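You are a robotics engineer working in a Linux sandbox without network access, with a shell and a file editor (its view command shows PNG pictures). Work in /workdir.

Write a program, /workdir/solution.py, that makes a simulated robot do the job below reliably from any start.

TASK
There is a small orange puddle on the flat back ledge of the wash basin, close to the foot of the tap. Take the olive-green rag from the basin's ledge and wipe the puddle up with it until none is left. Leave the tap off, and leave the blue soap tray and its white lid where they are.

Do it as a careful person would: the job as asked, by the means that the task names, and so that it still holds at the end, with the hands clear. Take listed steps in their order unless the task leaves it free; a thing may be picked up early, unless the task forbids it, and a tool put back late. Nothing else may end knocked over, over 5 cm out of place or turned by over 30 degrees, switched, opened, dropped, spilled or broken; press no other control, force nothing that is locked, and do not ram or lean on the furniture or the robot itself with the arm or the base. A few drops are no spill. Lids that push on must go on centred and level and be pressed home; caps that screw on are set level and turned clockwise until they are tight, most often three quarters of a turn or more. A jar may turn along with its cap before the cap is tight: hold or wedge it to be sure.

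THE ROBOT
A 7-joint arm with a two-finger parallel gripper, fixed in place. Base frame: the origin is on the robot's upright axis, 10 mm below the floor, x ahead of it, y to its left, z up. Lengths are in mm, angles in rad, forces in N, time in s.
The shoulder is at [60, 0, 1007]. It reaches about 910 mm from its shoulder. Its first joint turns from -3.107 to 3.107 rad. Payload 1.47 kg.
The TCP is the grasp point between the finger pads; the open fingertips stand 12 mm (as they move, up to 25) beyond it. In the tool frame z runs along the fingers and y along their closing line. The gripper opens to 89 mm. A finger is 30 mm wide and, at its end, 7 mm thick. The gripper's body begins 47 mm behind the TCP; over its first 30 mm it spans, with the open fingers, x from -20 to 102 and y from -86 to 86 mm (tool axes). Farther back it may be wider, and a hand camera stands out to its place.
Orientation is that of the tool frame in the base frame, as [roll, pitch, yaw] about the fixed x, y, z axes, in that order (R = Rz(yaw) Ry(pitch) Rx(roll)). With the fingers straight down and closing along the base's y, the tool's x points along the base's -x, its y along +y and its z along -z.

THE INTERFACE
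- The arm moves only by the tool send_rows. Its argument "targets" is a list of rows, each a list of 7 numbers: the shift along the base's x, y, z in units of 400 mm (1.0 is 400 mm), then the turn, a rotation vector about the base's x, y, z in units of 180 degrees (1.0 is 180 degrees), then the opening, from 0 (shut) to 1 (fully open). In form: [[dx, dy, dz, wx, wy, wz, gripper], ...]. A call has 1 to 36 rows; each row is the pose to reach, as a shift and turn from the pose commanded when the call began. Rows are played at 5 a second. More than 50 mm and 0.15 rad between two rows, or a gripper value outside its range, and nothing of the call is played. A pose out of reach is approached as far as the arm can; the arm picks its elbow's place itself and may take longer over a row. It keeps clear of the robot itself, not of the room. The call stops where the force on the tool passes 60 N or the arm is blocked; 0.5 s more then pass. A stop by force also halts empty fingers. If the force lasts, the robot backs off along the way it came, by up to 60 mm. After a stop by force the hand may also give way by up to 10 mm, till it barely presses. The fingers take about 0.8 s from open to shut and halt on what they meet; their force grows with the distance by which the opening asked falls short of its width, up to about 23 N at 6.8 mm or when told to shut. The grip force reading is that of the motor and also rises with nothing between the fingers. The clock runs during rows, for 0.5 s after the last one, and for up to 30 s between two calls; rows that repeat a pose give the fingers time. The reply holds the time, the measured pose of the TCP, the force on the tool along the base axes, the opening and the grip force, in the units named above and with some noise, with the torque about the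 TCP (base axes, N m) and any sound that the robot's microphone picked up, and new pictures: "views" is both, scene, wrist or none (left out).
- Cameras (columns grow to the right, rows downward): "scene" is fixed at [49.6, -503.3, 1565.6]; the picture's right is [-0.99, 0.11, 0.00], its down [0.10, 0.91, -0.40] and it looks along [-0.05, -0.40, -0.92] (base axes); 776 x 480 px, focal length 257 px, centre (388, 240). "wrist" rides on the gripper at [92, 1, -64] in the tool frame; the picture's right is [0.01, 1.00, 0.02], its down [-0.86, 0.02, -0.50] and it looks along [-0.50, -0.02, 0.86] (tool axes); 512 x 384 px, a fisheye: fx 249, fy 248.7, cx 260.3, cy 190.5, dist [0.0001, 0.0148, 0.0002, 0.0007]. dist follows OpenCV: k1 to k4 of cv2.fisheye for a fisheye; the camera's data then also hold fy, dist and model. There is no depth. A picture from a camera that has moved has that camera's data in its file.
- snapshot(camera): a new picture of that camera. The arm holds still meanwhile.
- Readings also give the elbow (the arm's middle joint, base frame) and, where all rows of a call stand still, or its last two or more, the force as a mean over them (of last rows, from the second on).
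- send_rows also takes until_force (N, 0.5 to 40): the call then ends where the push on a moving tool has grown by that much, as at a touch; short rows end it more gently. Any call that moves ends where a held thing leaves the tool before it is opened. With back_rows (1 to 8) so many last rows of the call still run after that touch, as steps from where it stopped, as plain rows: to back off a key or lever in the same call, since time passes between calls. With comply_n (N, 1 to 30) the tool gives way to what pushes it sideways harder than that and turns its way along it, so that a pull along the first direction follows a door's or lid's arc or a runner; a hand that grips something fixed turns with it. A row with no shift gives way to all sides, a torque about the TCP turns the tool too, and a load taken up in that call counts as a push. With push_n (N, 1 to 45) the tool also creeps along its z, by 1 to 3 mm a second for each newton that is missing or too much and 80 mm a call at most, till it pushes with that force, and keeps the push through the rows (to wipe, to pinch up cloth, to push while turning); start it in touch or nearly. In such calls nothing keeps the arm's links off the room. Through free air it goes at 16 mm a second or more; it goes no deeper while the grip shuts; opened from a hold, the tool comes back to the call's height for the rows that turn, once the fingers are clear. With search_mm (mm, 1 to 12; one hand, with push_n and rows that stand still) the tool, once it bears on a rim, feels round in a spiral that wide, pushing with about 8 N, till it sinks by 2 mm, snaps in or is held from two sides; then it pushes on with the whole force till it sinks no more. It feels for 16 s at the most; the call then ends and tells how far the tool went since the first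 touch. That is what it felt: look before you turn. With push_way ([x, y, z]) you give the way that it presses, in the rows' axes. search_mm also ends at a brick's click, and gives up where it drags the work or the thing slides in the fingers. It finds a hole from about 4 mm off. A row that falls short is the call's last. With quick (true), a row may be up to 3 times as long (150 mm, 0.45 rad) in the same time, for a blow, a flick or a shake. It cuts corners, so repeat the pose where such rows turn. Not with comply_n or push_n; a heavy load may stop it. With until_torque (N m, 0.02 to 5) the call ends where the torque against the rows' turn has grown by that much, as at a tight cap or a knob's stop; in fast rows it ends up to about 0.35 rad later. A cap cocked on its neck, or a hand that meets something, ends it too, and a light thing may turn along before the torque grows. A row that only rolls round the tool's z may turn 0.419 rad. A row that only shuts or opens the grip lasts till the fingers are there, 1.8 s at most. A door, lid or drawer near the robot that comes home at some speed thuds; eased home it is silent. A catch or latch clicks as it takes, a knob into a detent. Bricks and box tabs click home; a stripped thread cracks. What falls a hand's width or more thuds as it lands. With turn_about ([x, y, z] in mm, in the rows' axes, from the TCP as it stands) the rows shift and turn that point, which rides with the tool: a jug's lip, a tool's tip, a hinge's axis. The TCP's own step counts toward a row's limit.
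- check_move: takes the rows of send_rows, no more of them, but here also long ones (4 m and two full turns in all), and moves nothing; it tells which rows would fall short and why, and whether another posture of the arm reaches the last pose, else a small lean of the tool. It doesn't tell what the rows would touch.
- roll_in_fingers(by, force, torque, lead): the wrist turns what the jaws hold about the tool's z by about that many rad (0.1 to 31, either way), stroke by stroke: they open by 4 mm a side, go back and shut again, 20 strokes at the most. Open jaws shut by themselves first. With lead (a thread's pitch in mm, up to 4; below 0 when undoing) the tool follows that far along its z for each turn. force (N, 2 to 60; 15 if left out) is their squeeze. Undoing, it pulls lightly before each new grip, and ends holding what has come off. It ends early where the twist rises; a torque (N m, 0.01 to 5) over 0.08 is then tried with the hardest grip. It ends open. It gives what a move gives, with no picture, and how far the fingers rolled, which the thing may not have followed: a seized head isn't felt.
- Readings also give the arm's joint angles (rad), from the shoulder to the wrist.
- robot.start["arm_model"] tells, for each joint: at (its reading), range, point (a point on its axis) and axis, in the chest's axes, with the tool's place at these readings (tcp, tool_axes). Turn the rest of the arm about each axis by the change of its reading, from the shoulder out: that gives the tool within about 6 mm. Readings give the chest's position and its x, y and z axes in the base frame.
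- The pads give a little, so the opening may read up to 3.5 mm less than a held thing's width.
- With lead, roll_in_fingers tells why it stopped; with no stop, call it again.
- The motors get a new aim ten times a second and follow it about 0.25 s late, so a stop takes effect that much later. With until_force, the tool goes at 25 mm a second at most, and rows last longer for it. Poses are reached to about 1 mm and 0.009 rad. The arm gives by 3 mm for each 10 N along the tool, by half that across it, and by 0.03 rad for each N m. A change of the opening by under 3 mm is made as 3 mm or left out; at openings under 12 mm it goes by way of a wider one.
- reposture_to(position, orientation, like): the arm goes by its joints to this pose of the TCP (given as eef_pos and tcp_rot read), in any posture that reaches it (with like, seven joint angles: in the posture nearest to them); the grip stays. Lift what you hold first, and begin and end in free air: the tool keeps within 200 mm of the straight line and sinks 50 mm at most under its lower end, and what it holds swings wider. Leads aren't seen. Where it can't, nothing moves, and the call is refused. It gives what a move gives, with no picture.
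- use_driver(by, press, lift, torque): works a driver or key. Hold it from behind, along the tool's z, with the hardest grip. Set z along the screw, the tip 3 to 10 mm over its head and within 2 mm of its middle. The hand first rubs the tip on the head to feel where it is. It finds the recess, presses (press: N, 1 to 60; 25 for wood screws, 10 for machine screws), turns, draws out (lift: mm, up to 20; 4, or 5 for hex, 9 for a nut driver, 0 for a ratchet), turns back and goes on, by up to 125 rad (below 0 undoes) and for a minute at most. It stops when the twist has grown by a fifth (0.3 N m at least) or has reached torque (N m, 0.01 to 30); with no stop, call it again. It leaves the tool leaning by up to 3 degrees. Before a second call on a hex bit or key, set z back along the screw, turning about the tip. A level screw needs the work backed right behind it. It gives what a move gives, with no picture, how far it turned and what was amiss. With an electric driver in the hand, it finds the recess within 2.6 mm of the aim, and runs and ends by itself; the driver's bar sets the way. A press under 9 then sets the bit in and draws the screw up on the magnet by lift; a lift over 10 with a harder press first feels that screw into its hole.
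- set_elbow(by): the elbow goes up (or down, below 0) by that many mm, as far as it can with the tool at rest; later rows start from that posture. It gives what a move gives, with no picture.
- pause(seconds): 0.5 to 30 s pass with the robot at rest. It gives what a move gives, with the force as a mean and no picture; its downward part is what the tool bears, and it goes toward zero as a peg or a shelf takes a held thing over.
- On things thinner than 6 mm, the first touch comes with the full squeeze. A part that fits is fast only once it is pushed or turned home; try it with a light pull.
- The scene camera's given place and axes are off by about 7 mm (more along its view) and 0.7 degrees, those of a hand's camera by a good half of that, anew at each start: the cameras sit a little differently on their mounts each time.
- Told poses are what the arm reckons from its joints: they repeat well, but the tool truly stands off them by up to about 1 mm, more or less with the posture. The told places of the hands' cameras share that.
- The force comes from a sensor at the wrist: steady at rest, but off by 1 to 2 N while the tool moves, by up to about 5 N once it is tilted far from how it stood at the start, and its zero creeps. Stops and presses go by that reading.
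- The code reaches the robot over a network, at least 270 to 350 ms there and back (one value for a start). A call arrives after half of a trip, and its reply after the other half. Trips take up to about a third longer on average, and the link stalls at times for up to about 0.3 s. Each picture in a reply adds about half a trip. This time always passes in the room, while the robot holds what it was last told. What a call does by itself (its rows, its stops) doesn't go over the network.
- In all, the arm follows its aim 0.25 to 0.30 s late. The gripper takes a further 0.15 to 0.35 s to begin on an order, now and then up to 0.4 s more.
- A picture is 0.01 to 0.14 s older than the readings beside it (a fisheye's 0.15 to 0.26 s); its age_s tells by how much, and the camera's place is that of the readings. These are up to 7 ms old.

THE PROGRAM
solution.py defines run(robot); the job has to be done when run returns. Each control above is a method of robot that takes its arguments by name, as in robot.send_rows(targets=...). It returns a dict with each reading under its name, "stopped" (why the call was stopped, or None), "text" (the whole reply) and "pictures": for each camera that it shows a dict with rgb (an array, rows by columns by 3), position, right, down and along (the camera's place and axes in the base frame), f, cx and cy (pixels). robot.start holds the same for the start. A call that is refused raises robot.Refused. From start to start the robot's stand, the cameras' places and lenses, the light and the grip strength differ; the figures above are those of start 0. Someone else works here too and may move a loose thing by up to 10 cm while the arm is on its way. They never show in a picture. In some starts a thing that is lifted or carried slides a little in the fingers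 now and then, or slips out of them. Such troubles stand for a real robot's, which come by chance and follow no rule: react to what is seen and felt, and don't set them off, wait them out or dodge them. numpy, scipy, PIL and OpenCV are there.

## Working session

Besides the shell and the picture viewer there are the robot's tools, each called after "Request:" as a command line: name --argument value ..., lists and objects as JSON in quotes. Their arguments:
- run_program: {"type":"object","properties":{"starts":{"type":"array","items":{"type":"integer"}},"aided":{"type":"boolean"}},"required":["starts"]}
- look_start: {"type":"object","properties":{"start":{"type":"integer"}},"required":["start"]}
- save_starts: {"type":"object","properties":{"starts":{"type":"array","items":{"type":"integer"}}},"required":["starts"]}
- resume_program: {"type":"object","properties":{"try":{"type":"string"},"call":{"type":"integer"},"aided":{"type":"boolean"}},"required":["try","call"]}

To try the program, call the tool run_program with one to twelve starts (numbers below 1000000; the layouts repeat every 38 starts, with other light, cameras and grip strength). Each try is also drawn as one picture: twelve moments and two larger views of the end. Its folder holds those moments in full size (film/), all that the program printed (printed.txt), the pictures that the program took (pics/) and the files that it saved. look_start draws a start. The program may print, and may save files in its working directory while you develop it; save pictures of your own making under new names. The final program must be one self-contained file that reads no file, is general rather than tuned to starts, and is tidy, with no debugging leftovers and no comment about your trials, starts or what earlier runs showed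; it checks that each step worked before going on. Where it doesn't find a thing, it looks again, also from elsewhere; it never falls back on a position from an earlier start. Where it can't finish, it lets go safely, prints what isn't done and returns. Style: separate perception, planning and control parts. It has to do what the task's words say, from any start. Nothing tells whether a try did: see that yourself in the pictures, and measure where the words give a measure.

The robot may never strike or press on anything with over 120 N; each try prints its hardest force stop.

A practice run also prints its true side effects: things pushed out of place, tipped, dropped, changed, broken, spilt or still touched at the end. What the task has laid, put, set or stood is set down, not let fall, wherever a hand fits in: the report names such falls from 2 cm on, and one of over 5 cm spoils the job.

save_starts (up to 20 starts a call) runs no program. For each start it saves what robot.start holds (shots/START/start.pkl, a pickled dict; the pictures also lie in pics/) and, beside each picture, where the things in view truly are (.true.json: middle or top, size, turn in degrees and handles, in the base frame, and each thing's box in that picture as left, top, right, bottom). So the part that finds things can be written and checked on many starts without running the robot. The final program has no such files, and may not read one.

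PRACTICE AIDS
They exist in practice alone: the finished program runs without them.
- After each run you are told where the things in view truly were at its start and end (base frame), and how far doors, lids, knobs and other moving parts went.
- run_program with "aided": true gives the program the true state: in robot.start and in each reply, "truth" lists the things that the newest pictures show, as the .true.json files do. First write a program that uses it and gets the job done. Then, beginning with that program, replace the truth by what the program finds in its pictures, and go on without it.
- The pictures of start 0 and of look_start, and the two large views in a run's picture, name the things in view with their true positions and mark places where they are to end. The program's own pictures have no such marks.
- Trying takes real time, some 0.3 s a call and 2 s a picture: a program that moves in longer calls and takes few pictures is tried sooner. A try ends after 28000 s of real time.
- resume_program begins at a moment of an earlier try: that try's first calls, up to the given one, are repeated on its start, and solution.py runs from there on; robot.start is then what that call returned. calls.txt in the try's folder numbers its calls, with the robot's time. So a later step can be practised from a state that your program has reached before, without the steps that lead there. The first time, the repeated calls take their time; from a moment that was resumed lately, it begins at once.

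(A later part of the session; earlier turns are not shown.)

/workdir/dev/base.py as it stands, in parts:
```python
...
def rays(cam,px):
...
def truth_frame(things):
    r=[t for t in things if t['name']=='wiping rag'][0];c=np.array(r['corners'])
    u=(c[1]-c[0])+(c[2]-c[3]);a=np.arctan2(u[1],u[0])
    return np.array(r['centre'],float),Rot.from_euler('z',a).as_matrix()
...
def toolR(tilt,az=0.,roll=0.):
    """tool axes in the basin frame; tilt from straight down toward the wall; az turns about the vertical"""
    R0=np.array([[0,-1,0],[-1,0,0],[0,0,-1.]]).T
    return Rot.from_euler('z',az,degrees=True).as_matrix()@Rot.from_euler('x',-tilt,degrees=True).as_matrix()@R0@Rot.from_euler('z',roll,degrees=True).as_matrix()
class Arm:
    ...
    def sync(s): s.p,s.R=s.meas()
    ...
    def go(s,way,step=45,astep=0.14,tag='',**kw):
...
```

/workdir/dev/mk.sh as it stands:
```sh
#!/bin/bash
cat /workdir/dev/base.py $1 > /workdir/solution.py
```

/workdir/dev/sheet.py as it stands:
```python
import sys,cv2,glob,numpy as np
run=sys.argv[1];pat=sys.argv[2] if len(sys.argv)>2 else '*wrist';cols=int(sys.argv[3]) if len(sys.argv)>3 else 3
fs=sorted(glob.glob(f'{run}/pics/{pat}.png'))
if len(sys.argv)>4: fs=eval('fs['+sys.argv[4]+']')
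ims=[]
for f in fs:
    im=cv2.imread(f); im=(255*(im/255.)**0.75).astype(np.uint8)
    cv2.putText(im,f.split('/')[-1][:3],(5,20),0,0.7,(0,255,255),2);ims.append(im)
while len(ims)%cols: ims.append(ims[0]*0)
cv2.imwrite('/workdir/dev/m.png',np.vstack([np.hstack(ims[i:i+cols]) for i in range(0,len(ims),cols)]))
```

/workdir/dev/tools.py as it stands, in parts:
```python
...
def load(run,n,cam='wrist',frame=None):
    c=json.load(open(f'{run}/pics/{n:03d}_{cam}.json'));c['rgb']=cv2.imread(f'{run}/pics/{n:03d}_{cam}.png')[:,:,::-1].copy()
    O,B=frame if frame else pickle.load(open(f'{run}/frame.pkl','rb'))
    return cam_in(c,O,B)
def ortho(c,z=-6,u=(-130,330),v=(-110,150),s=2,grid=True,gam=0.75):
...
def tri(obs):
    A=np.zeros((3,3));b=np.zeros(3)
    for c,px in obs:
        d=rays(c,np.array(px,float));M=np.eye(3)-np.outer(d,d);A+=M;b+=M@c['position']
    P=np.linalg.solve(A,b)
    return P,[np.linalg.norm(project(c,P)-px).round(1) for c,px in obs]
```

View /workdir/dev/m.png

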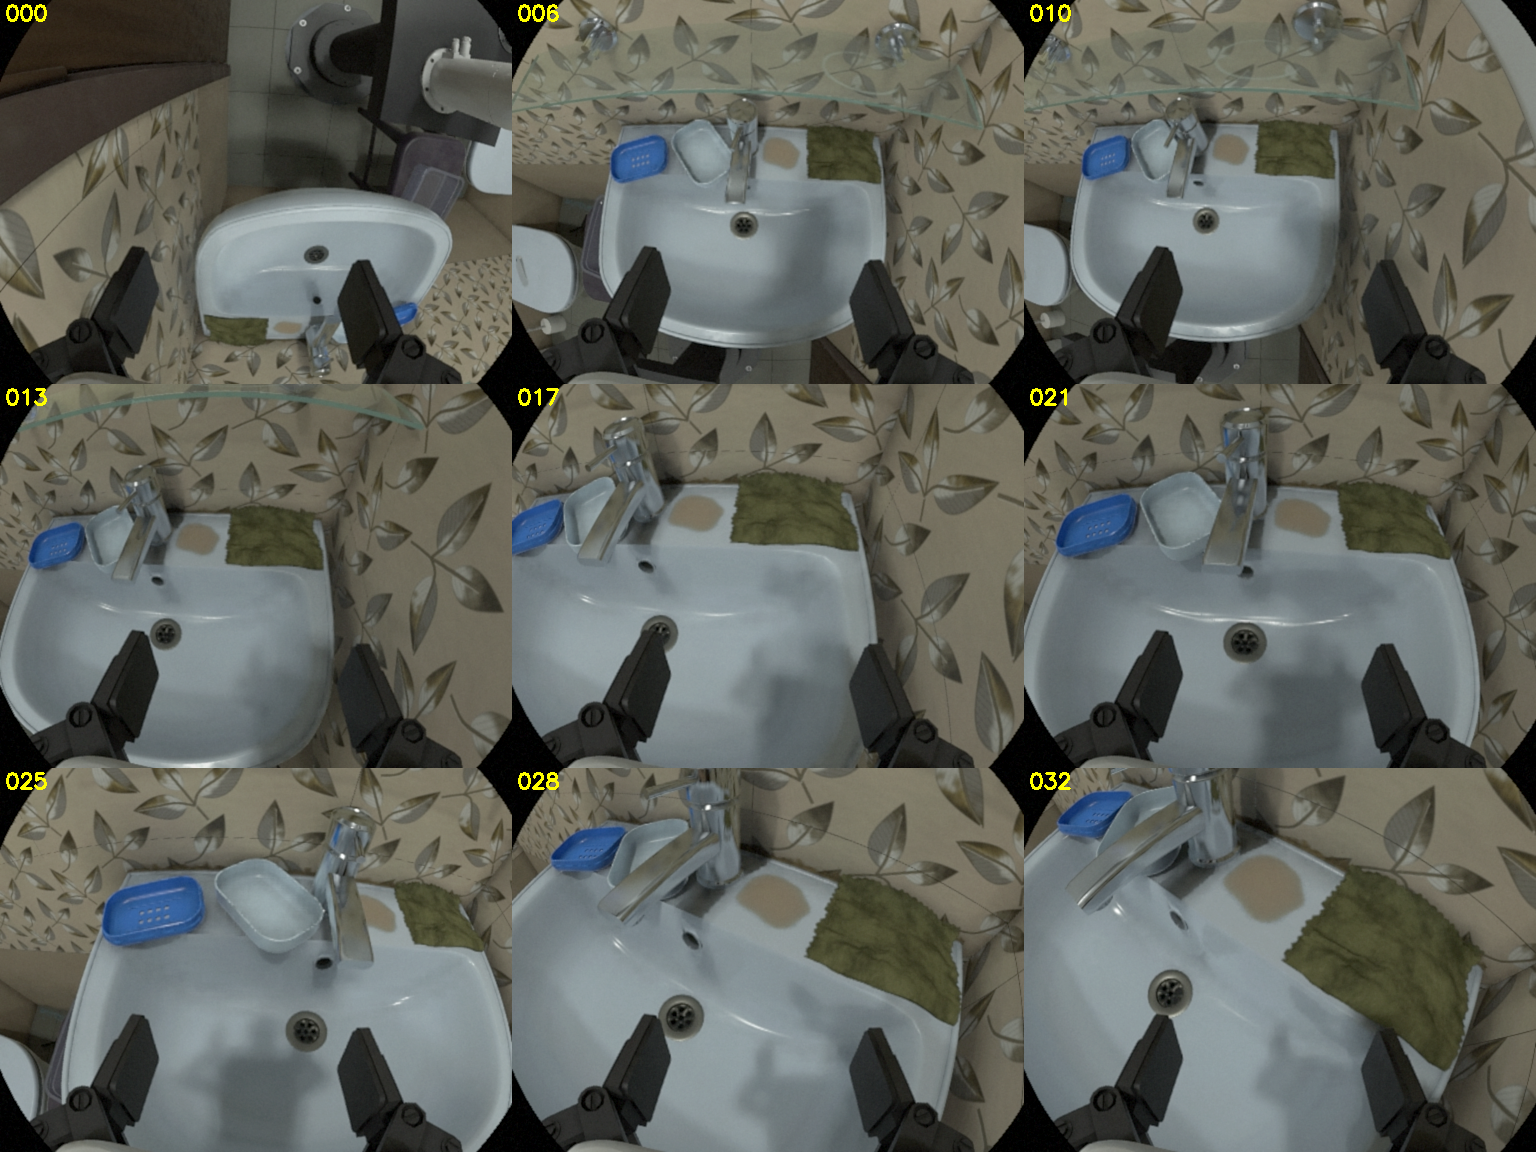

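```bash
cd /workdir; cat > dev/t.py <<'E'
from tools import *
r='runs/005_start8'
C={n:load(r,n) for n in (6,10,13,17,21,25,28,32)}
print('shelf corner',tri([(C[6],(980-512,126)),(C[10],(1417-1024,106)),(C[13],(420,428-384))]))
print('bracket R',tri([(C[6],(897-512,40)),(C[10],(1316-1024,22))]))
print('bracket L',tri([(C[6],(598-512,35)),(C[10],(1052-1024,46))]))
print('drain',tri([(C[6],(743-512,224)),(C[10],(1206-1024,220)),(C[13],(165,633-384)),(C[21],(1244-1024,642-384)),(C[25],(306,1030-768)),(C[28],(681-512,1017-768)),(C[32],(1170-1024,993-768))]))
print('overflow',tri([(C[13],(157,580-384)),(C[17],(646-512,566-384)),(C[25],(323,963-768)),(C[28],(692-512,940-768)),(C[32],(1179-1024,920-768))]))
print('lever tip',tri([(C[17],(590-512,466-384)),(C[28],(644-512,797-768)),(C[10],(1169-1024,145))]))
print('tap top',tri([(C[17],(625-512,428-384)),(C[21],(1246-1024,414-384)),(C[25],(348,816-768)),(C[10],(1181-1024,107)),(C[6],(741-512,108))]))
print('spout tip R',tri([(C[17],(600-512,560-384)),(C[21],(1241-1024,564-384)),(C[28],(622-512,920-768)),(C[32],(1086-1024,909-768)),(C[13],(131,579-384))]))
# dense features
sift=cv2.SIFT_create(contrastThreshold=0.01)
K={n:sift.detectAndCompute(cv2.resize(cv2.cvtColor(c['rgb'],cv2.COLOR_RGB2GRAY),None,fx=2,fy=2,interpolation=cv2.INTER_CUBIC),None) for n,c in C.items()}
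pts=[]
import itertools
for a,b in itertools.combinations(C,2):
    for m,n in cv2.BFMatcher().knnMatch(K[a][1],K[b][1],k=2):
        if m.distance<0.75*n.distance:
            pa=(np.array(K[a][0][m.queryIdx].pt)-.5)/2;pb=(np.array(K[b][0][m.trainIdx].pt)-.5)/2
            P,e=tri([(C[a],pa),(C[b],pb)])
            ang=np.arccos(rays(C[a],pa)@rays(C[b],pb))
            if max(e)<1.0 and ang>0.15: pts.append(P)
pts=np.array(pts);print(len(pts))
m=(pts[:,1]<-30)&(pts[:,1]>-90)&(pts[:,0]>-80)&(pts[:,2]>30)&(pts[:,2]<400)&(pts[:,0]<600)
print('back',m.sum(),np.percentile(pts[m,1],[10,50,90]),np.polyfit(pts[m,0],pts[m,1],1)*[1000,1])
m=(pts[:,0]<-80)&(pts[:,0]>-180)&(pts[:,1]>-40)&(pts[:,1]<400)
print('side',m.sum(),np.percentile(pts[m,0],[10,50,90]))
m=(abs(pts[:,0])<70)&(abs(pts[:,1])<50)&(abs(pts[:,2])<40)
q=pts[m];
for v in range(-50,60,10):
    k=(q[:,1]>=v)&(q[:,1]<v+10)
    if k.any():print(v,k.sum(),np.percentile(q[k,2],[10,50,90]))
ims=[ortho(C[n],s=1.2,u=(-150,500),v=(-110,400)) for n in (6,21)]
cv2.imwrite('dev/m.png',np.hstack(ims))
E
python3 dev/t.py
```

```text
shelf corner (array([-107.1,   55.9,  248. ]), [np.float64(0.5), np.float64(0.6), np.float64(0.4)])
bracket R (array([  2.1, -46.8, 257.1]), [np.float64(0.6), np.float64(0.7)])
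bracket L (array([385. , -35.8, 260.5]), [np.float64(2.0), np.float64(1.7)])
drain (array([ 194.2,  127.8, -143.5]), [np.float64(1.5), np.float64(1.8), np.float64(0.6), np.float64(1.3), np.float64(0.8), np.float64(2.0), np.float64(2.0)])
overflow (array([192.1,  68.3, -42.4]), [np.float64(0.9), np.float64(0.5), np.float64(0.5), np.float64(0.5), np.float64(0.9)])
lever tip (array([199.1,  64.6, 116.4]), [np.float64(0.9), np.float64(9.2), np.float64(4.1)])
tap top (array([195. ,  -7.4, 120.4]), [np.float64(2.7), np.float64(3.8), np.float64(1.9), np.float64(2.1), np.float64(0.5)])
spout tip R (array([181.8, 126.6,  59.1]), [np.float64(1.3), np.float64(2.0), np.float64(2.9), np.float64(4.2), np.float64(1.9)])
1989
back 983 [-53.1 -47.7 -44. ] [ 11.2 -49.7]
side 243 [-114.3 -109.2 -106. ]
-50 70 [15.1 24.7 34.3]
-40 34 [ 5.1 12.7 26.1]
-30 15 [1.2 5.3 8.9]
-20 13 [1.7 5.8 7.9]
-10 22 [ 3.3  9.  13.2]
0 24 [ 4.9  9.5 15.4]
10 11 [ 4.7  8.3 12.8]
20 11 [ 6.9 10.6 15.1]
30 15 [ 8.5 13.  16.2]
40 25 [-0.7  6.4 13. ]/workdir/dev/t.py:22: RuntimeWarning: invalid value encountered in arccos
  ang=np.arccos(rays(C[a],pa)@rays(C[b],pb))
```

View /workdir/dev/m.png

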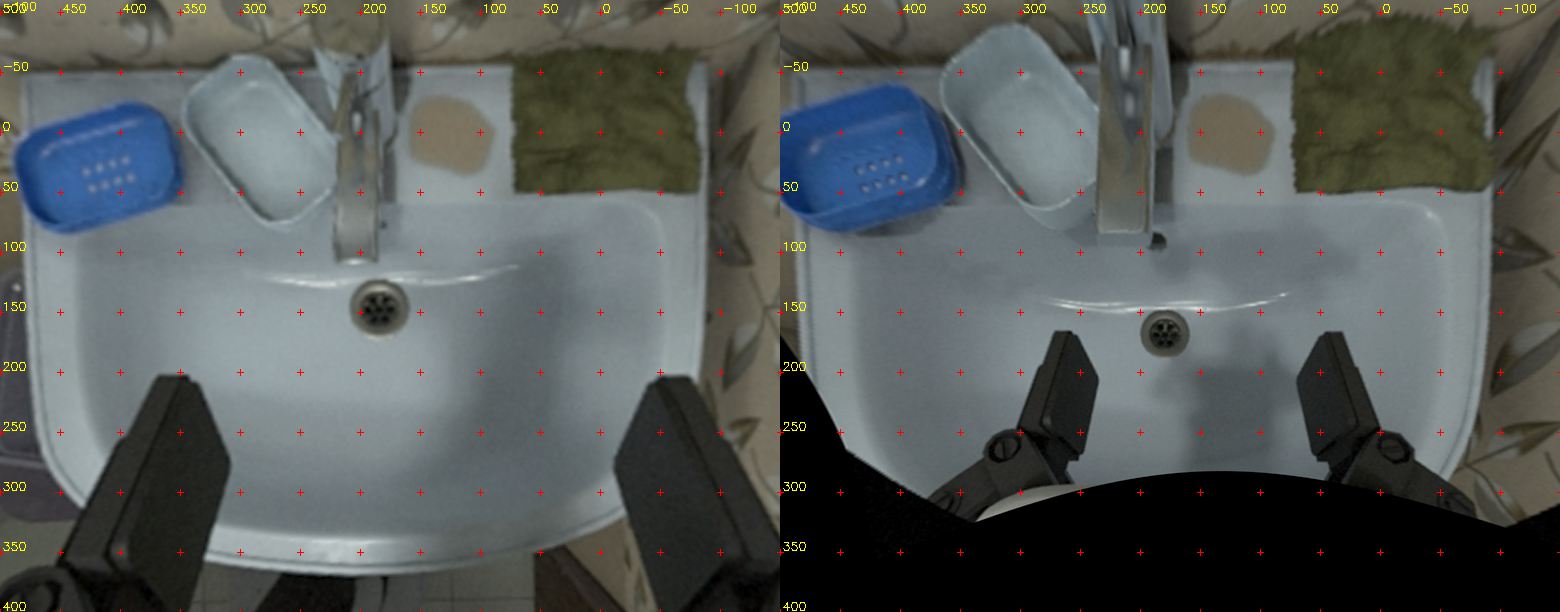

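View /workdir/runs/005_start8/pics/033_scene.png

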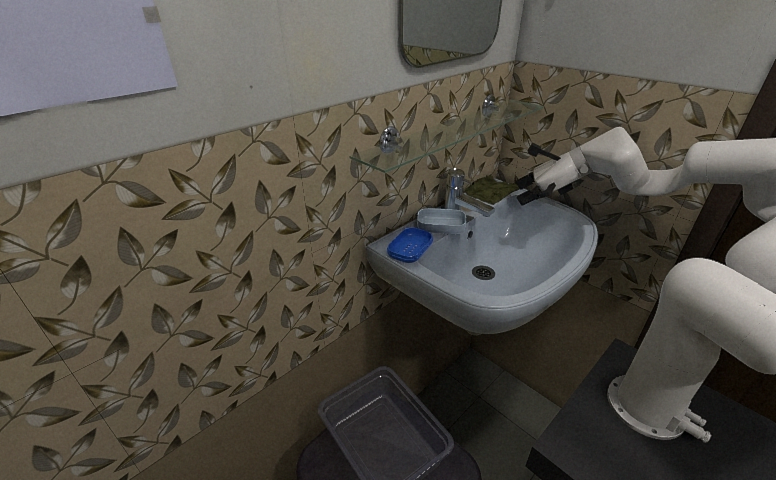

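```bash
cd /workdir; cat > dev/e2.py <<'E'
def show(a,tag,scene=False):
    a.r.pause(seconds=0.5)
    r=a.r.snapshot(camera='wrist')
    for t in r.get('truth',[]):
        if t['name']=='wiping rag': print(tag,'rag',a.B.T@(np.array(t['centre'])-a.O),'top',t['top_z']-a.O[2],'open',t.get('lies_open'),((np.array(t.get('own_corners',[[0,0,0]]))-a.O)@a.B).round().tolist())
        elif t['name'] not in('basin tap','soap case','soap case lid'): print(t)
    if scene:a.r.snapshot(camera='scene')
def run(robot):
    O,B=truth_frame(robot.start['truth'])
    pickle.dump((O,B),open('frame.pkl','wb'))
    a=Arm(robot,O,B)
    dn=[0,0,-1]
    a.go([([200,330,280],None),([170,300,240],toolR(20)),([60,180,100],toolR(50),0.7),([25,25,55],None)])
    show(a,'above')
    r=a.go([([25,25,5],None)],step=10,until_force=3)
    print(r['text'])
    r=a.go([(None,None)]*5,push_n=8,push_way=dn)
    print(r['text'])
    show(a,'pressed')
    r=a.go([(None,None,g) for g in (0.6,0.5,0.4,0.3,0.2,0.1,0,0,0,0)],push_n=8,push_way=dn)
    print(r['text'])
    show(a,'pinched',True)
    r=a.go([(a.p+[0,10,40],None)],step=10)
    show(a,'lift',True)
    r=a.go([(a.p+[0,20,50],None)],step=10)
    show(a,'lift2',True)
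E
dev/mk.sh dev/e2.py
```

```text
(no output)
```

Request:
run_program --starts '[8]' --aided true

```text
start 8: the program ran to its end; ended at 34 s after 20 calls; force stops 0; side effects: basin rag is still touched; basin rag was laid on the spill, not wiped over it; picture: runs/006_start8/film.png
truly, at the start (base frame, mm): wiping rag middle [659.0, -362.0, 838.0], its own corners [[706.0, -285.0, 853.0], [706.0, -433.0, 855.0], [702.0, -432.0, 849.0], [705.0, -287.0, 854.0]], 48% lying open
truly, at the end (base frame, mm): wiping rag middle [626.0, -339.0, 893.0], its own corners [[662.0, -295.0, 865.0], [656.0, -373.0, 834.0], [653.0, -364.0, 837.0], [664.0, -298.0, 874.0]], 18% lying open; basin tap middle [654.0, -170.0, 942.0], turned to 0.0 degrees (shut 0.0, open 90.0); soap case lid middle [632.0, -93.0, 848.0], turned -141.0 degrees; soap case middle [616.0, 42.0, 844.0], turned -73.0 degrees
truly, parts that move: basin tap turns from 0 (shut) to 90 (open) degrees: 0 at the start, 0 to 0 on the way, 0 at the end
th: 62.0
finger_force: 0.7
joint angles: [1.705, -0.815, -2.166, 2.0, 0.312, -0.059, -1.189]
elbow: [134.0, -226.0, 1186.0]
joints allow a turn about the tool's z of: [5.061, -3.142]
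chest position: [0.0, -0.0, 1007.0]
chest axes: [[1.0, 0.0, 0.0], [0.0, 1.0, 0.0], [0.0, 0.0, 1.0]]
stopped in row 5: the force on the tool changed by as much as was asked; the commanded pose now lies on the row's line, as far along as the tool got
 t 16.1 cmd [25.3 24.7 22. ] at [25.  24.2 21.1] dR 0.007 F [-0.1 -0.   8.3] w 62.3 1.2 stop None q [1.702, -0.824, -2.162, 2.002, 0.309, -0.068, -1.194]
time_s: 16.1
eef_pos: [634.8, -337.0, 859.1]
tcp_rot: [3.138, -0.879, 0.0]
wrist_force: [0.0, -0.1, 8.3]
mean force: [0.17, 0.04, 6.5]
moment: [0.02, 0.14, 0.05]
gripper_width: 62.3
finger_force: 1.2
joint angles: [1.702, -0.824, -2.162, 2.002, 0.309, -0.068, -1.194]
elbow: [133.9, -227.0, 1185.0]
joints allow a turn about the tool's z of: [5.061, -3.142]
chest position: [-0.2, 0.1, 1007.0]
chest axes: [[1.0, 0.0, 0.0002], [0.0, 1.0, -0.0001], [-0.0002, 0.0001, 1.0]]
pressed rag [-1. -0.  0.] top 24.0 open 0.48 [[77.0, -47.0, 14.0], [-71.0, -48.0, 16.0], [-71.0, -44.0, 9.0], [75.0, -46.0, 16.0]]
 t 22.6 cmd [25.  24.2 21.1] at [23.4 24.1 24.3] dR 0.003 F [-1.1 -0.4  8.1] w 5.9 21.0 stop None q [1.7, -0.819, -2.161, 2.0, 0.307, -0.065, -1.192]
time_s: 22.6
eef_pos: [634.9, -338.6, 862.3]
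tcp_rot: [3.136, -0.882, 0.002]
wrist_force: [0.4, -1.1, 8.1]
mean force: [0.55, -0.75, 8.43]
moment: [0.02, 0.13, 0.06]
gripper_width: 5.9
finger_force: 21.0
joint angles: [1.7, -0.819, -2.161, 2.0, 0.307, -0.065, -1.192]
elbow: [133.1, -226.0, 1186.1]
joints allow a turn about the tool's z of: [5.061, -3.142]
chest position: [-0.1, 0.1, 1007.0]
chest axes: [[1.0, 0.0, 0.0002], [0.0, 1.0, -0.0001], [-0.0002, 0.0001, 1.0]]
pinched rag [8. 1. 2.] top 28.0 open 0.35 [[77.0, -26.0, 19.0], [-63.0, -38.0, 8.0], [-59.0, -29.0, 2.0], [76.0, -25.0, 19.0]]
 t 27.0 cmd [23.4 34.1 64.3] at [25.2 35.1 58.7] dR 0.010 F [-0.6 -0.8  0.8] w 5.6 21.1 stop None q [1.632, -0.717, -2.108, 2.037, 0.325, 0.003, -1.15]
lift rag [15. 13. 18.] top 63.0 open 0.33 [[82.0, -16.0, -4.0], [-48.0, -30.0, 0.0], [-45.0, -18.0, -1.0], [75.0, -22.0, 1.0]]
 t 31.8 cmd [ 23.4  54.1 114.3] at [ 25.9  55.9 103.2] dR 0.025 F [ -1.7  -3.8 -10. ] w 5.6 20.7 stop None q [1.499, -0.585, -2.009, 2.082, 0.346, 0.11, -1.1]
lift2 rag [23. 32. 55.] top 107.0 open 0.18 [[68.0, -4.0, 29.0], [-11.0, 3.0, -4.0], [-2.0, 6.0, -1.0], [65.0, -6.0, 37.0]]
```

```bash
cd /workdir; python3 dev/sheet.py runs/006_start8
```

```text
(no output)
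```

View /workdir/dev/m.png

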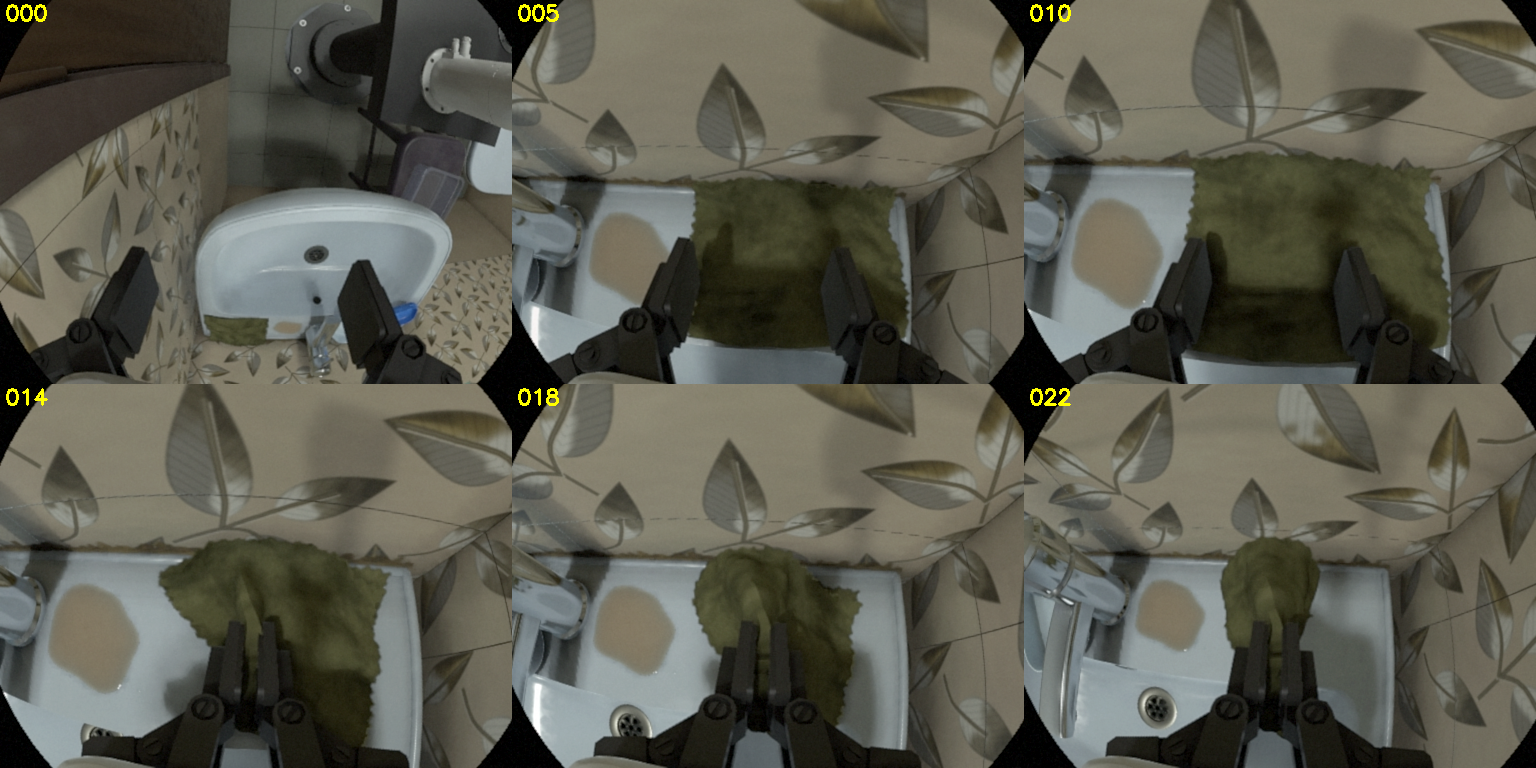

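```bash
cd /workdir; cat runs/006_start8/calls.txt | cut -c1-150; head -8 runs/006_start8/printed.txt; python3 -c "
import pickle;print(pickle.load(open('runs/006_start8/frame.pkl','rb')))"
```

```text
1 8.1 s send_rows
2 9.6 s send_rows
3 10.9 s pause
4 11.3 s snapshot
5 14.1 s send_rows
6 16.1 s send_rows
7 17.5 s pause
8 17.9 s snapshot
9 22.6 s send_rows
10 24.1 s pause
11 24.5 s snapshot
12 25.0 s snapshot
13 27.0 s send_rows
14 28.5 s pause
15 28.9 s snapshot
16 29.5 s snapshot
17 31.8 s send_rows
18 33.2 s pause
19 33.5 s snapshot
20 34.0 s snapshot
 t 8.1 cmd [ 42.5 102.5  77.5] at [ 43.  102.9  76.9] dR 0.003 F [-0.5 -1.   0.7] w 62.0 0.0 stop None q [1.274, -0.635, -1.834, 2.283, 0.386, -0.003, -1.225]
 t 9.6 cmd [25. 25. 55.] at [25.4 25.1 54.6] dR 0.004 F [-0.3 -0.6  0.8] w 62.0 0.0 stop None q [1.684, -0.728, -2.145, 2.002, 0.346, 0.005, -1.161]
above rag [0. 0. 0.] top 25.0 open 0.48 [[77.0, -47.0, 15.0], [-71.0, -47.0, 17.0], [-70.0, -43.0, 11.0], [75.0, -46.0, 16.0]]
 t 14.1 cmd [25. 25.  5.] at [25.3 24.7 22. ] dR 0.003 F [-0.5 -0.8  2.1] w 62.0 0.7 stop stopped in row 5: the force on the tool changed by as much as was asked; the commanded pose now lies on the row's line, as far along as the tool got q [1.705, -0.815, -2.166, 2.0, 0.312, -0.059, -1.189]
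time_s: 14.1
eef_pos: [634.3, -336.7, 860.0]
tcp_rot: [-3.138, -0.874, -0.004]
wrist_force: [0.8, -0.5, 2.1]
(array([ 659., -362.,  838.]), array([[ 2.22044605e-16, -1.00000000e+00,  0.00000000e+00],
       [ 1.00000000e+00,  2.22044605e-16,  0.00000000e+00],
       [ 0.00000000e+00,  0.00000000e+00,  1.00000000e+00]]))
```

```bash
cd /workdir; cat >> dev/base.py <<'E'
def show(a,tag,scene=False):
    r=a.r.snapshot(camera='wrist')
    for t in r.get('truth',[]):
        if t['name']=='wiping rag': print(tag,'rag',a.B.T@(np.array(t['centre'])-a.O),'top',t['top_z']-a.O[2],'open',t.get('lies_open'),((np.array(t.get('own_corners',[[0,0,0]]))-a.O)@a.B).round().tolist())
        elif t['name'] not in('basin tap','soap case','soap case lid'): print(t)
    if scene:a.r.snapshot(camera='scene')
E
cat > dev/e3.py <<'E'
def run(robot):
    O,B=np.array([659.,-362,838]),Rot.from_euler('z',np.pi/2).as_matrix()
    pickle.dump((O,B),open('frame.pkl','wb'))
    a=Arm(robot,O,B); a.g=0
    dn=[0,0,-1]
    a.go([([25,30,60],None)],step=10); a.sync()
    a.go([([60,25,60],toolR(50,10)),([90,20,60],toolR(50,28))],step=10,astep=0.06)
    show(a,'over')
    a.go([([90,20,10],None)],step=10,until_force=3)
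    show(a,'down')
    z=a.p[2]
    a.go([(None,None)]*2+[([125,20,z],None)],step=6,push_n=5,push_way=dn)
    show(a,'s1',True)
    z=a.p[2]
    a.go([([90,20,z],None)],step=6,push_n=5,push_way=dn)
    show(a,'s2')
    a.go([([90,20,60],None),([50,30,60],toolR(50,5))],step=10)
    show(a,'off',True)
E
dev/mk.sh dev/e3.py
```

```text
(no output)
```

Request:
resume_program --try "runs/006_start8" --call 12 --aided true

```text
start 8: the program ran to its end; ended at 44 s after 13 calls; force stops 0; side effects: basin rag is still touched; picture: runs/007_start8/film.png
truly, at the start (base frame, mm): wiping rag middle [659.0, -362.0, 838.0], its own corners [[706.0, -285.0, 853.0], [706.0, -433.0, 855.0], [702.0, -432.0, 849.0], [705.0, -287.0, 854.0]], 48% lying open
truly, at the end (base frame, mm): wiping rag middle [646.0, -323.0, 853.0], its own corners [[675.0, -259.0, 834.0], [678.0, -392.0, 838.0], [669.0, -386.0, 837.0], [676.0, -264.0, 836.0]], 32% lying open; basin tap middle [654.0, -170.0, 942.0], turned to 0.0 degrees (shut 0.0, open 90.0); soap case lid middle [632.0, -93.0, 848.0], turned -141.0 degrees; soap case middle [616.0, 42.0, 844.0], turned -73.0 degrees
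truly, parts that move: basin tap turns from 0 (shut) to 90 (open) degrees: 0 at the start, 0 to 0 on the way, 0 at the end
 t 26.8 cmd [25. 30. 60.] at [26.2 31.3 54.7] dR 0.009 F [-0.6 -0.6  0.6] w 5.6 20.8 stop None q [1.653, -0.728, -2.124, 2.028, 0.325, -0.003, -1.15]
 t 29.7 cmd [90. 20. 60.] at [89.9 20.  60.6] dR 0.001 F [-1.1 -0.4  0.4] w 5.3 20.0 stop None q [1.59, -0.852, -2.016, 1.899, 0.15, 0.428, -1.365]
over rag [80.  2. 20.] top 64.0 open 0.27 [[133.0, -37.0, -4.0], [12.0, -29.0, -1.0], [20.0, -20.0, -2.0], [129.0, -35.0, -2.0]]
 t 33.0 cmd [90. 20. 10.] at [89.7 19.3 25.2] dR 0.003 F [-1.3 -0.5  2.3] w 5.3 19.8 stop stopped in row 5: the force on the tool changed by as much as was asked; the commanded pose now lies on the row's line, as far along as the tool got q [1.627, -0.908, -2.066, 1.904, 0.157, 0.375, -1.419]
down rag [78.  6.  3.] top 29.0 open 0.32 [[133.0, -37.0, -4.0], [2.0, -19.0, 2.0], [10.0, -9.0, -1.0], [132.0, -34.0, -2.0]]
 t 36.0 cmd [125.   20.   25.2] at [124.1  20.2  24.3] dR 0.003 F [-2.2 -0.5  4.8] w 5.3 19.7 stop None q [1.623, -0.885, -2.032, 2.002, 0.166, 0.286, -1.396]
s1 rag [108.   5.   4.] top 31.0 open 0.3 [[142.0, -41.0, -1.0], [35.0, -21.0, 0.0], [44.0, -10.0, -2.0], [148.0, -44.0, -1.0]]
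 t 39.3 cmd [90.  20.  24.3] at [92.8 19.5 24.4] dR 0.006 F [0.5 0.2 6.1] w 5.3 19.4 stop None q [1.621, -0.918, -2.058, 1.911, 0.14, 0.368, -1.408]
s2 rag [84.  4.  2.] top 28.0 open 0.34 [[148.0, -39.0, -3.0], [10.0, -28.0, 5.0], [16.0, -17.0, 1.0], [150.0, -38.0, -2.0]]
 t 42.5 cmd [50. 30. 60.] at [48.9 30.7 57.8] dR 0.007 F [-0.5 -0.7  0.2] w 5.3 19.6 stop None q [1.614, -0.73, -2.077, 2.051, 0.258, 0.049, -1.148]
off rag [39. 13. 15.] top 61.0 open 0.32 [[103.0, -16.0, -4.0], [-30.0, -19.0, 0.0], [-24.0, -10.0, -1.0], [98.0, -17.0, -2.0]]
```

```bash
cd /workdir; python3 dev/sheet.py $(ls -d runs/007*)
```

```text
(no output)
```

View /workdir/dev/m.png

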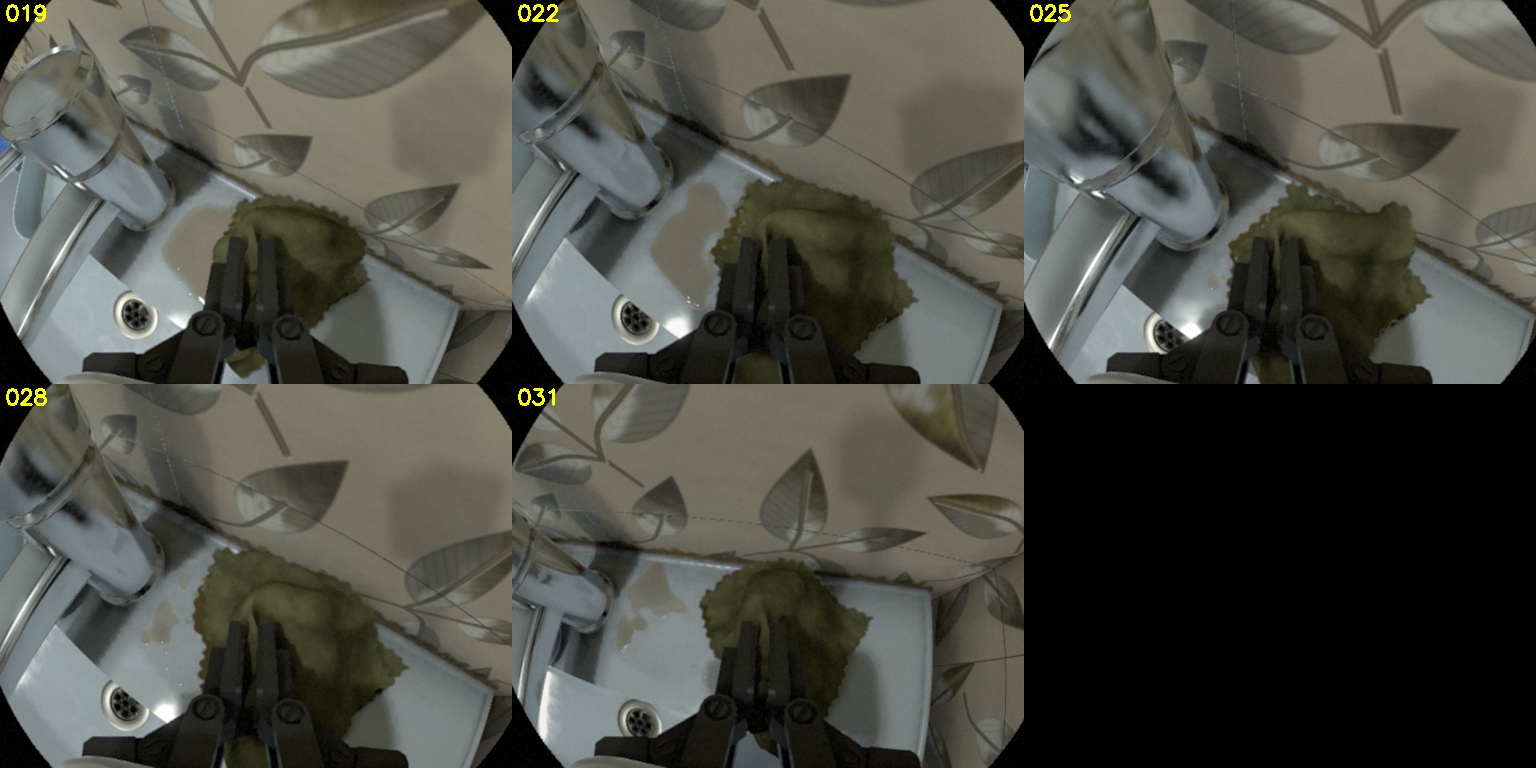

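```bash
cd /workdir; cat > dev/t.py <<'E'
from tools import *
r='runs/007_start8'
ims=[ortho(load(r,n),s=4,u=(30,220),v=(-70,80)) for n in (22,25,28,31)]
cv2.imwrite('dev/m.png',np.vstack([np.hstack(ims[i:i+2]) for i in (0,2)]))
E
python3 dev/t.py
```

```text
(no output)
```

View /workdir/dev/m.png

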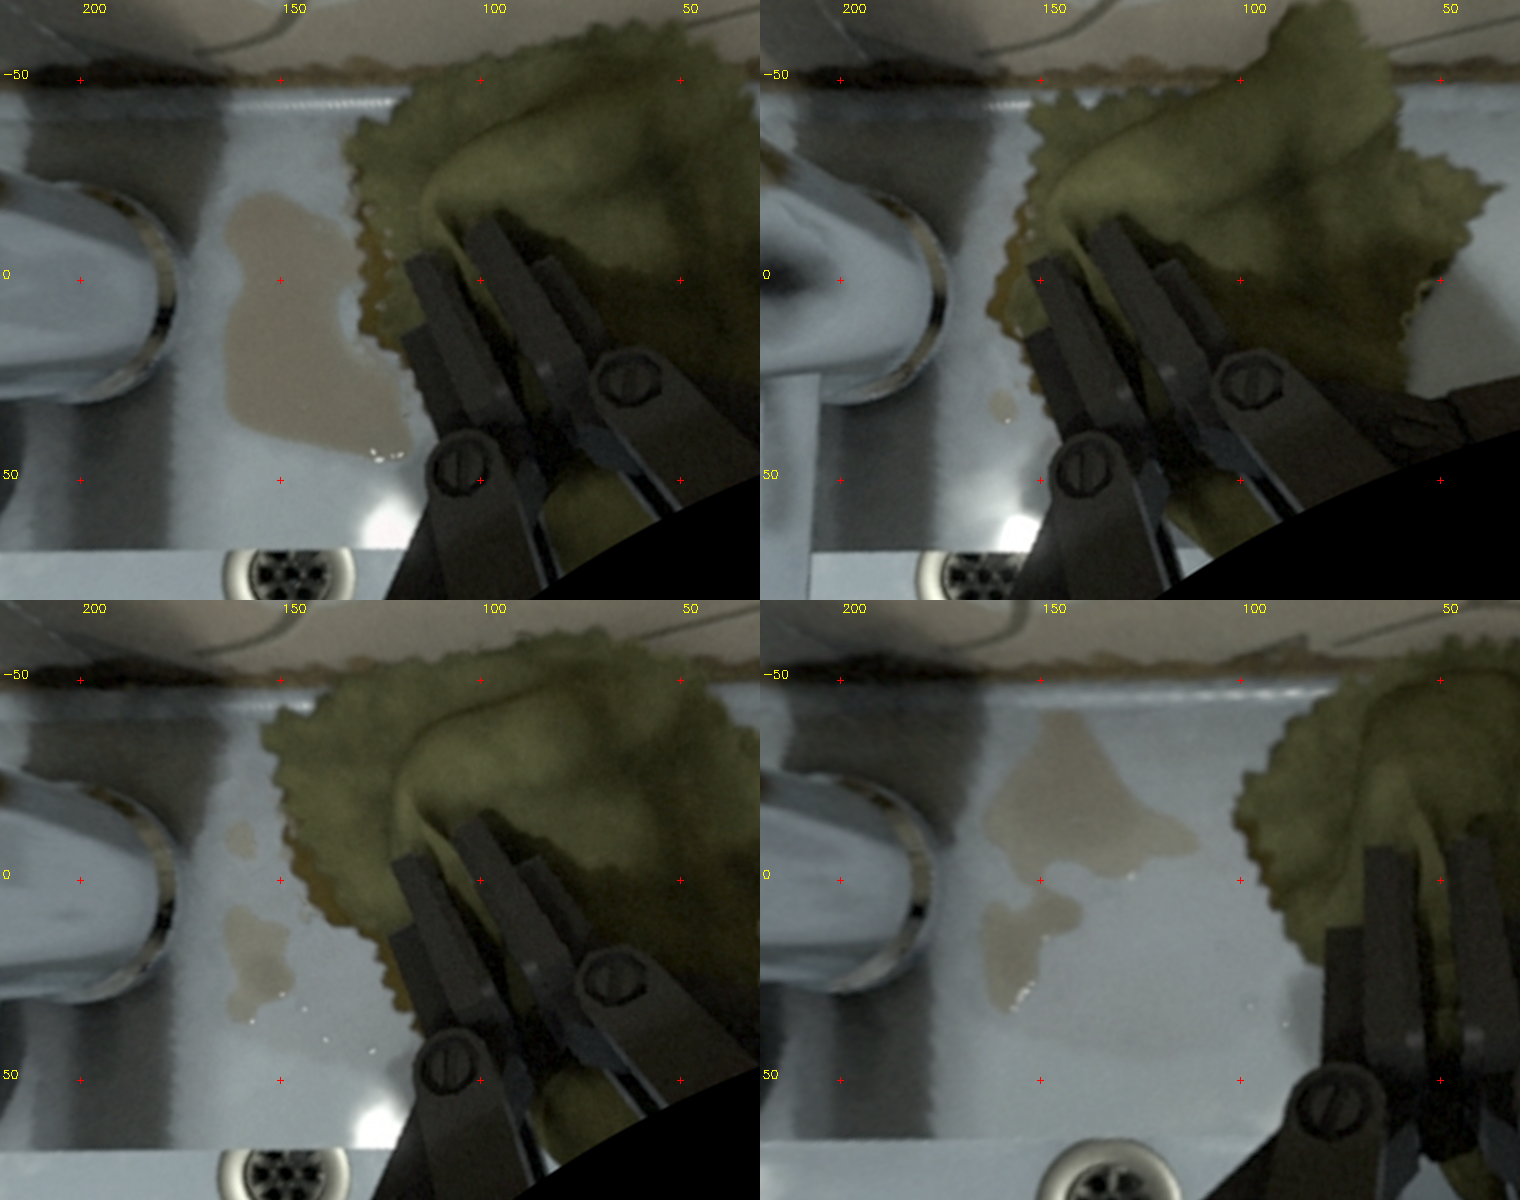

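```bash
cd /workdir; cat >> dev/tools.py <<'E'
def chroma(c,lo=-0.02,hi=0.12,blur=1.0,ref=(70,80,45,55),**k):
    im=ortho(c,grid=False,gam=1,**k).astype(np.float32)
    im=cv2.GaussianBlur(im,(0,0),blur*k.get('s',2))+1
    w=np.log(im[...,2]/im[...,0])
    L=im.mean(2)
    r=np.percentile(w[L>np.percentile(L,60)],30)
    return cv2.applyColorMap(np.clip((w-r-lo)/(hi-lo)*255,0,255).astype(np.uint8),cv2.COLORMAP_TURBO)
E
cat > dev/t.py <<'E'
from tools import *
k=dict(s=3,u=(30,220),v=(-70,80))
cs=[load('runs/006_start8',5),load('runs/007_start8',28),load('runs/007_start8',31)]
cv2.imwrite('dev/m.png',np.vstack([np.hstack([ortho(c,**k) for c in cs]),np.hstack([chroma(c,**k) for c in cs])]))
E
python3 dev/t.py
```

```text
(no output)
```

View /workdir/dev/m.png

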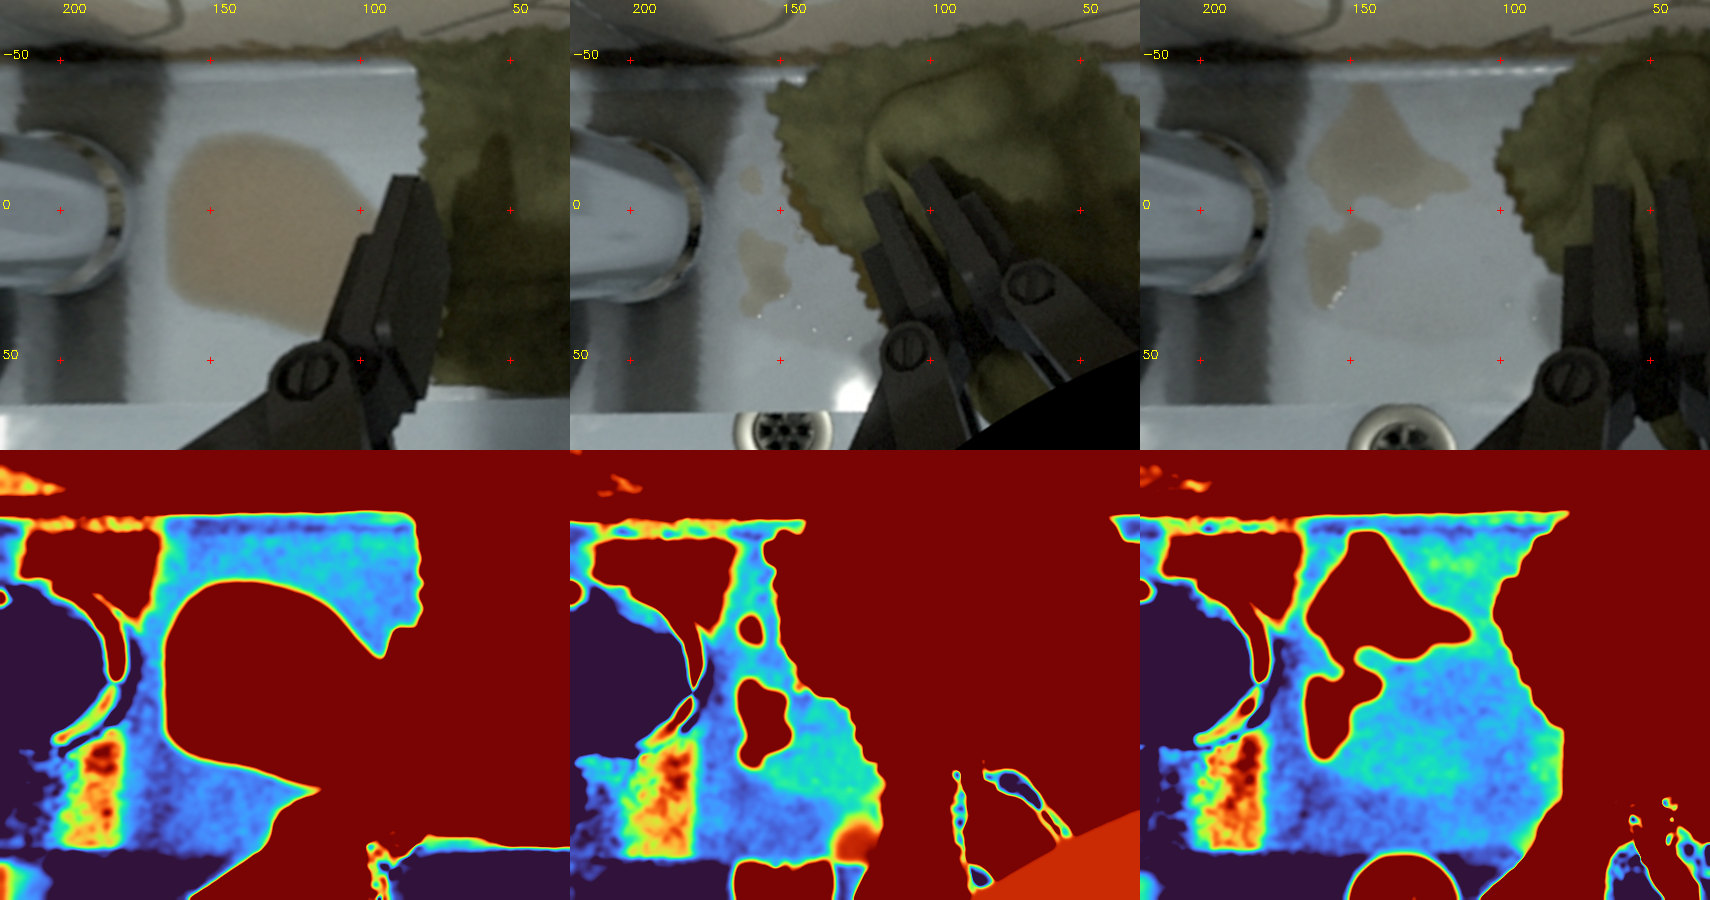

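```bash
cd /workdir; cat >> dev/tools.py <<'E'
class Kin:
    def __init__(s,start,O,B):
        m=start['arm_model'];s.at=np.array(m['at']);s.rng=np.array(m['range'])
        C=np.array(start['chest position']);
        s.P=(np.array(m['point'])+C-O)@B;s.A=np.array(m['axis'])@B;s.A/=np.linalg.norm(s.A,axis=1)[:,None]
        s.T=(np.array(m['tcp'])+C-O)@B;s.R=B.T@np.array(m['tool_axes']).T
    def fk(s,q):
        R=np.eye(3);t=np.zeros(3);P=[];A=[]
        for i in range(7):
            p=R@s.P[i]+t;a=R@s.A[i];P.append(p);A.append(a)
            Q=Rot.from_rotvec(a*(q[i]-s.at[i])).as_matrix();R=Q@R;t=Q@(t-p)+p
        return np.array(P),np.array(A),R@s.T+t,R@s.R
def st(n):
    d=pickle.load(open(f'/workdir/shots/{n}/start.pkl','rb'))
    th=json.load(open(f'/workdir/shots/{n}/pics/000_wrist.true.json'))['things']+json.load(open(f'/workdir/shots/{n}/pics/000_scene.true.json'))['things']
    return d,truth_frame(th)
E
cat > dev/t.py <<'E'
from tools import *
d,(O,B)=st(8);K=Kin(d,O,B)
for q in ([1.178, -1.171, -1.784, 1.95, -0.332, 0.682, -1.274],[1.7, -0.819, -2.161, 2.0, 0.307, -0.065, -1.192],[1.623, -0.885, -2.032, 2.002, 0.166, 0.286, -1.396],[0.524, -0.644, -0.881, 3.136, 0.08, -0.548, -0.6]):
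    P,A,T,R=K.fk(q);print(T,'\n',np.hstack([P,A*100]).round())
E
python3 dev/t.py
```

```text
[ 33.7 120.2  51.4] 
 [[362. 599. 169.   0.   0. 100.]
 [362. 599. 169.  38.  92.   0.]
 [113. 702. 283. -85.  35.  39.]
 [ 89. 657. 273.  27. -34.  90.]
 [-20. 335. 184. -10. -94. -33.]
 [-20. 335. 184.  57. -32.  76.]
 [-31. 219. 143.  43. -66. -61.]]
[23.4 24.3 23.9] 
 [[362. 599. 169.   0.   0. 100.]
 [362. 599. 169. -13.  99.   0.]
 [150. 571. 369. -72.  -9.  68.]
 [136. 526. 348.  63. -48.  61.]
 [ 95. 232. 159.   6. -75. -65.]
 [ 95. 232. 159.  37. -59.  72.]
 [ 24. 140. 119.  -0. -77. -64.]]
[124.3  20.1  24.1] 
 [[362. 599. 169.   0.   0. 100.]
 [362. 599. 169.  -5. 100.   0.]
 [136. 587. 355. -77.  -4.  63.]
 [123. 540. 336.  59. -41.  69.]
 [ 99. 230. 172.  11. -81. -58.]
 [ 99. 230. 172.  45. -48.  75.]
 [ 71. 122. 120.  36. -68. -64.]]
[280.  219.2 111.2] 
 [[362. 599. 169.   0.   0. 100.]
 [362. 599. 169.  87.  50.   0.]
 [274. 751. 403. -30.  52.  80.]
 [252. 708. 423.  86. -22.  46.]
 [322. 464. 180.  30. -52. -80.]
 [322. 464. 180.  82. -28.  49.]
 [280. 349. 186.   0. -87. -50.]]
```

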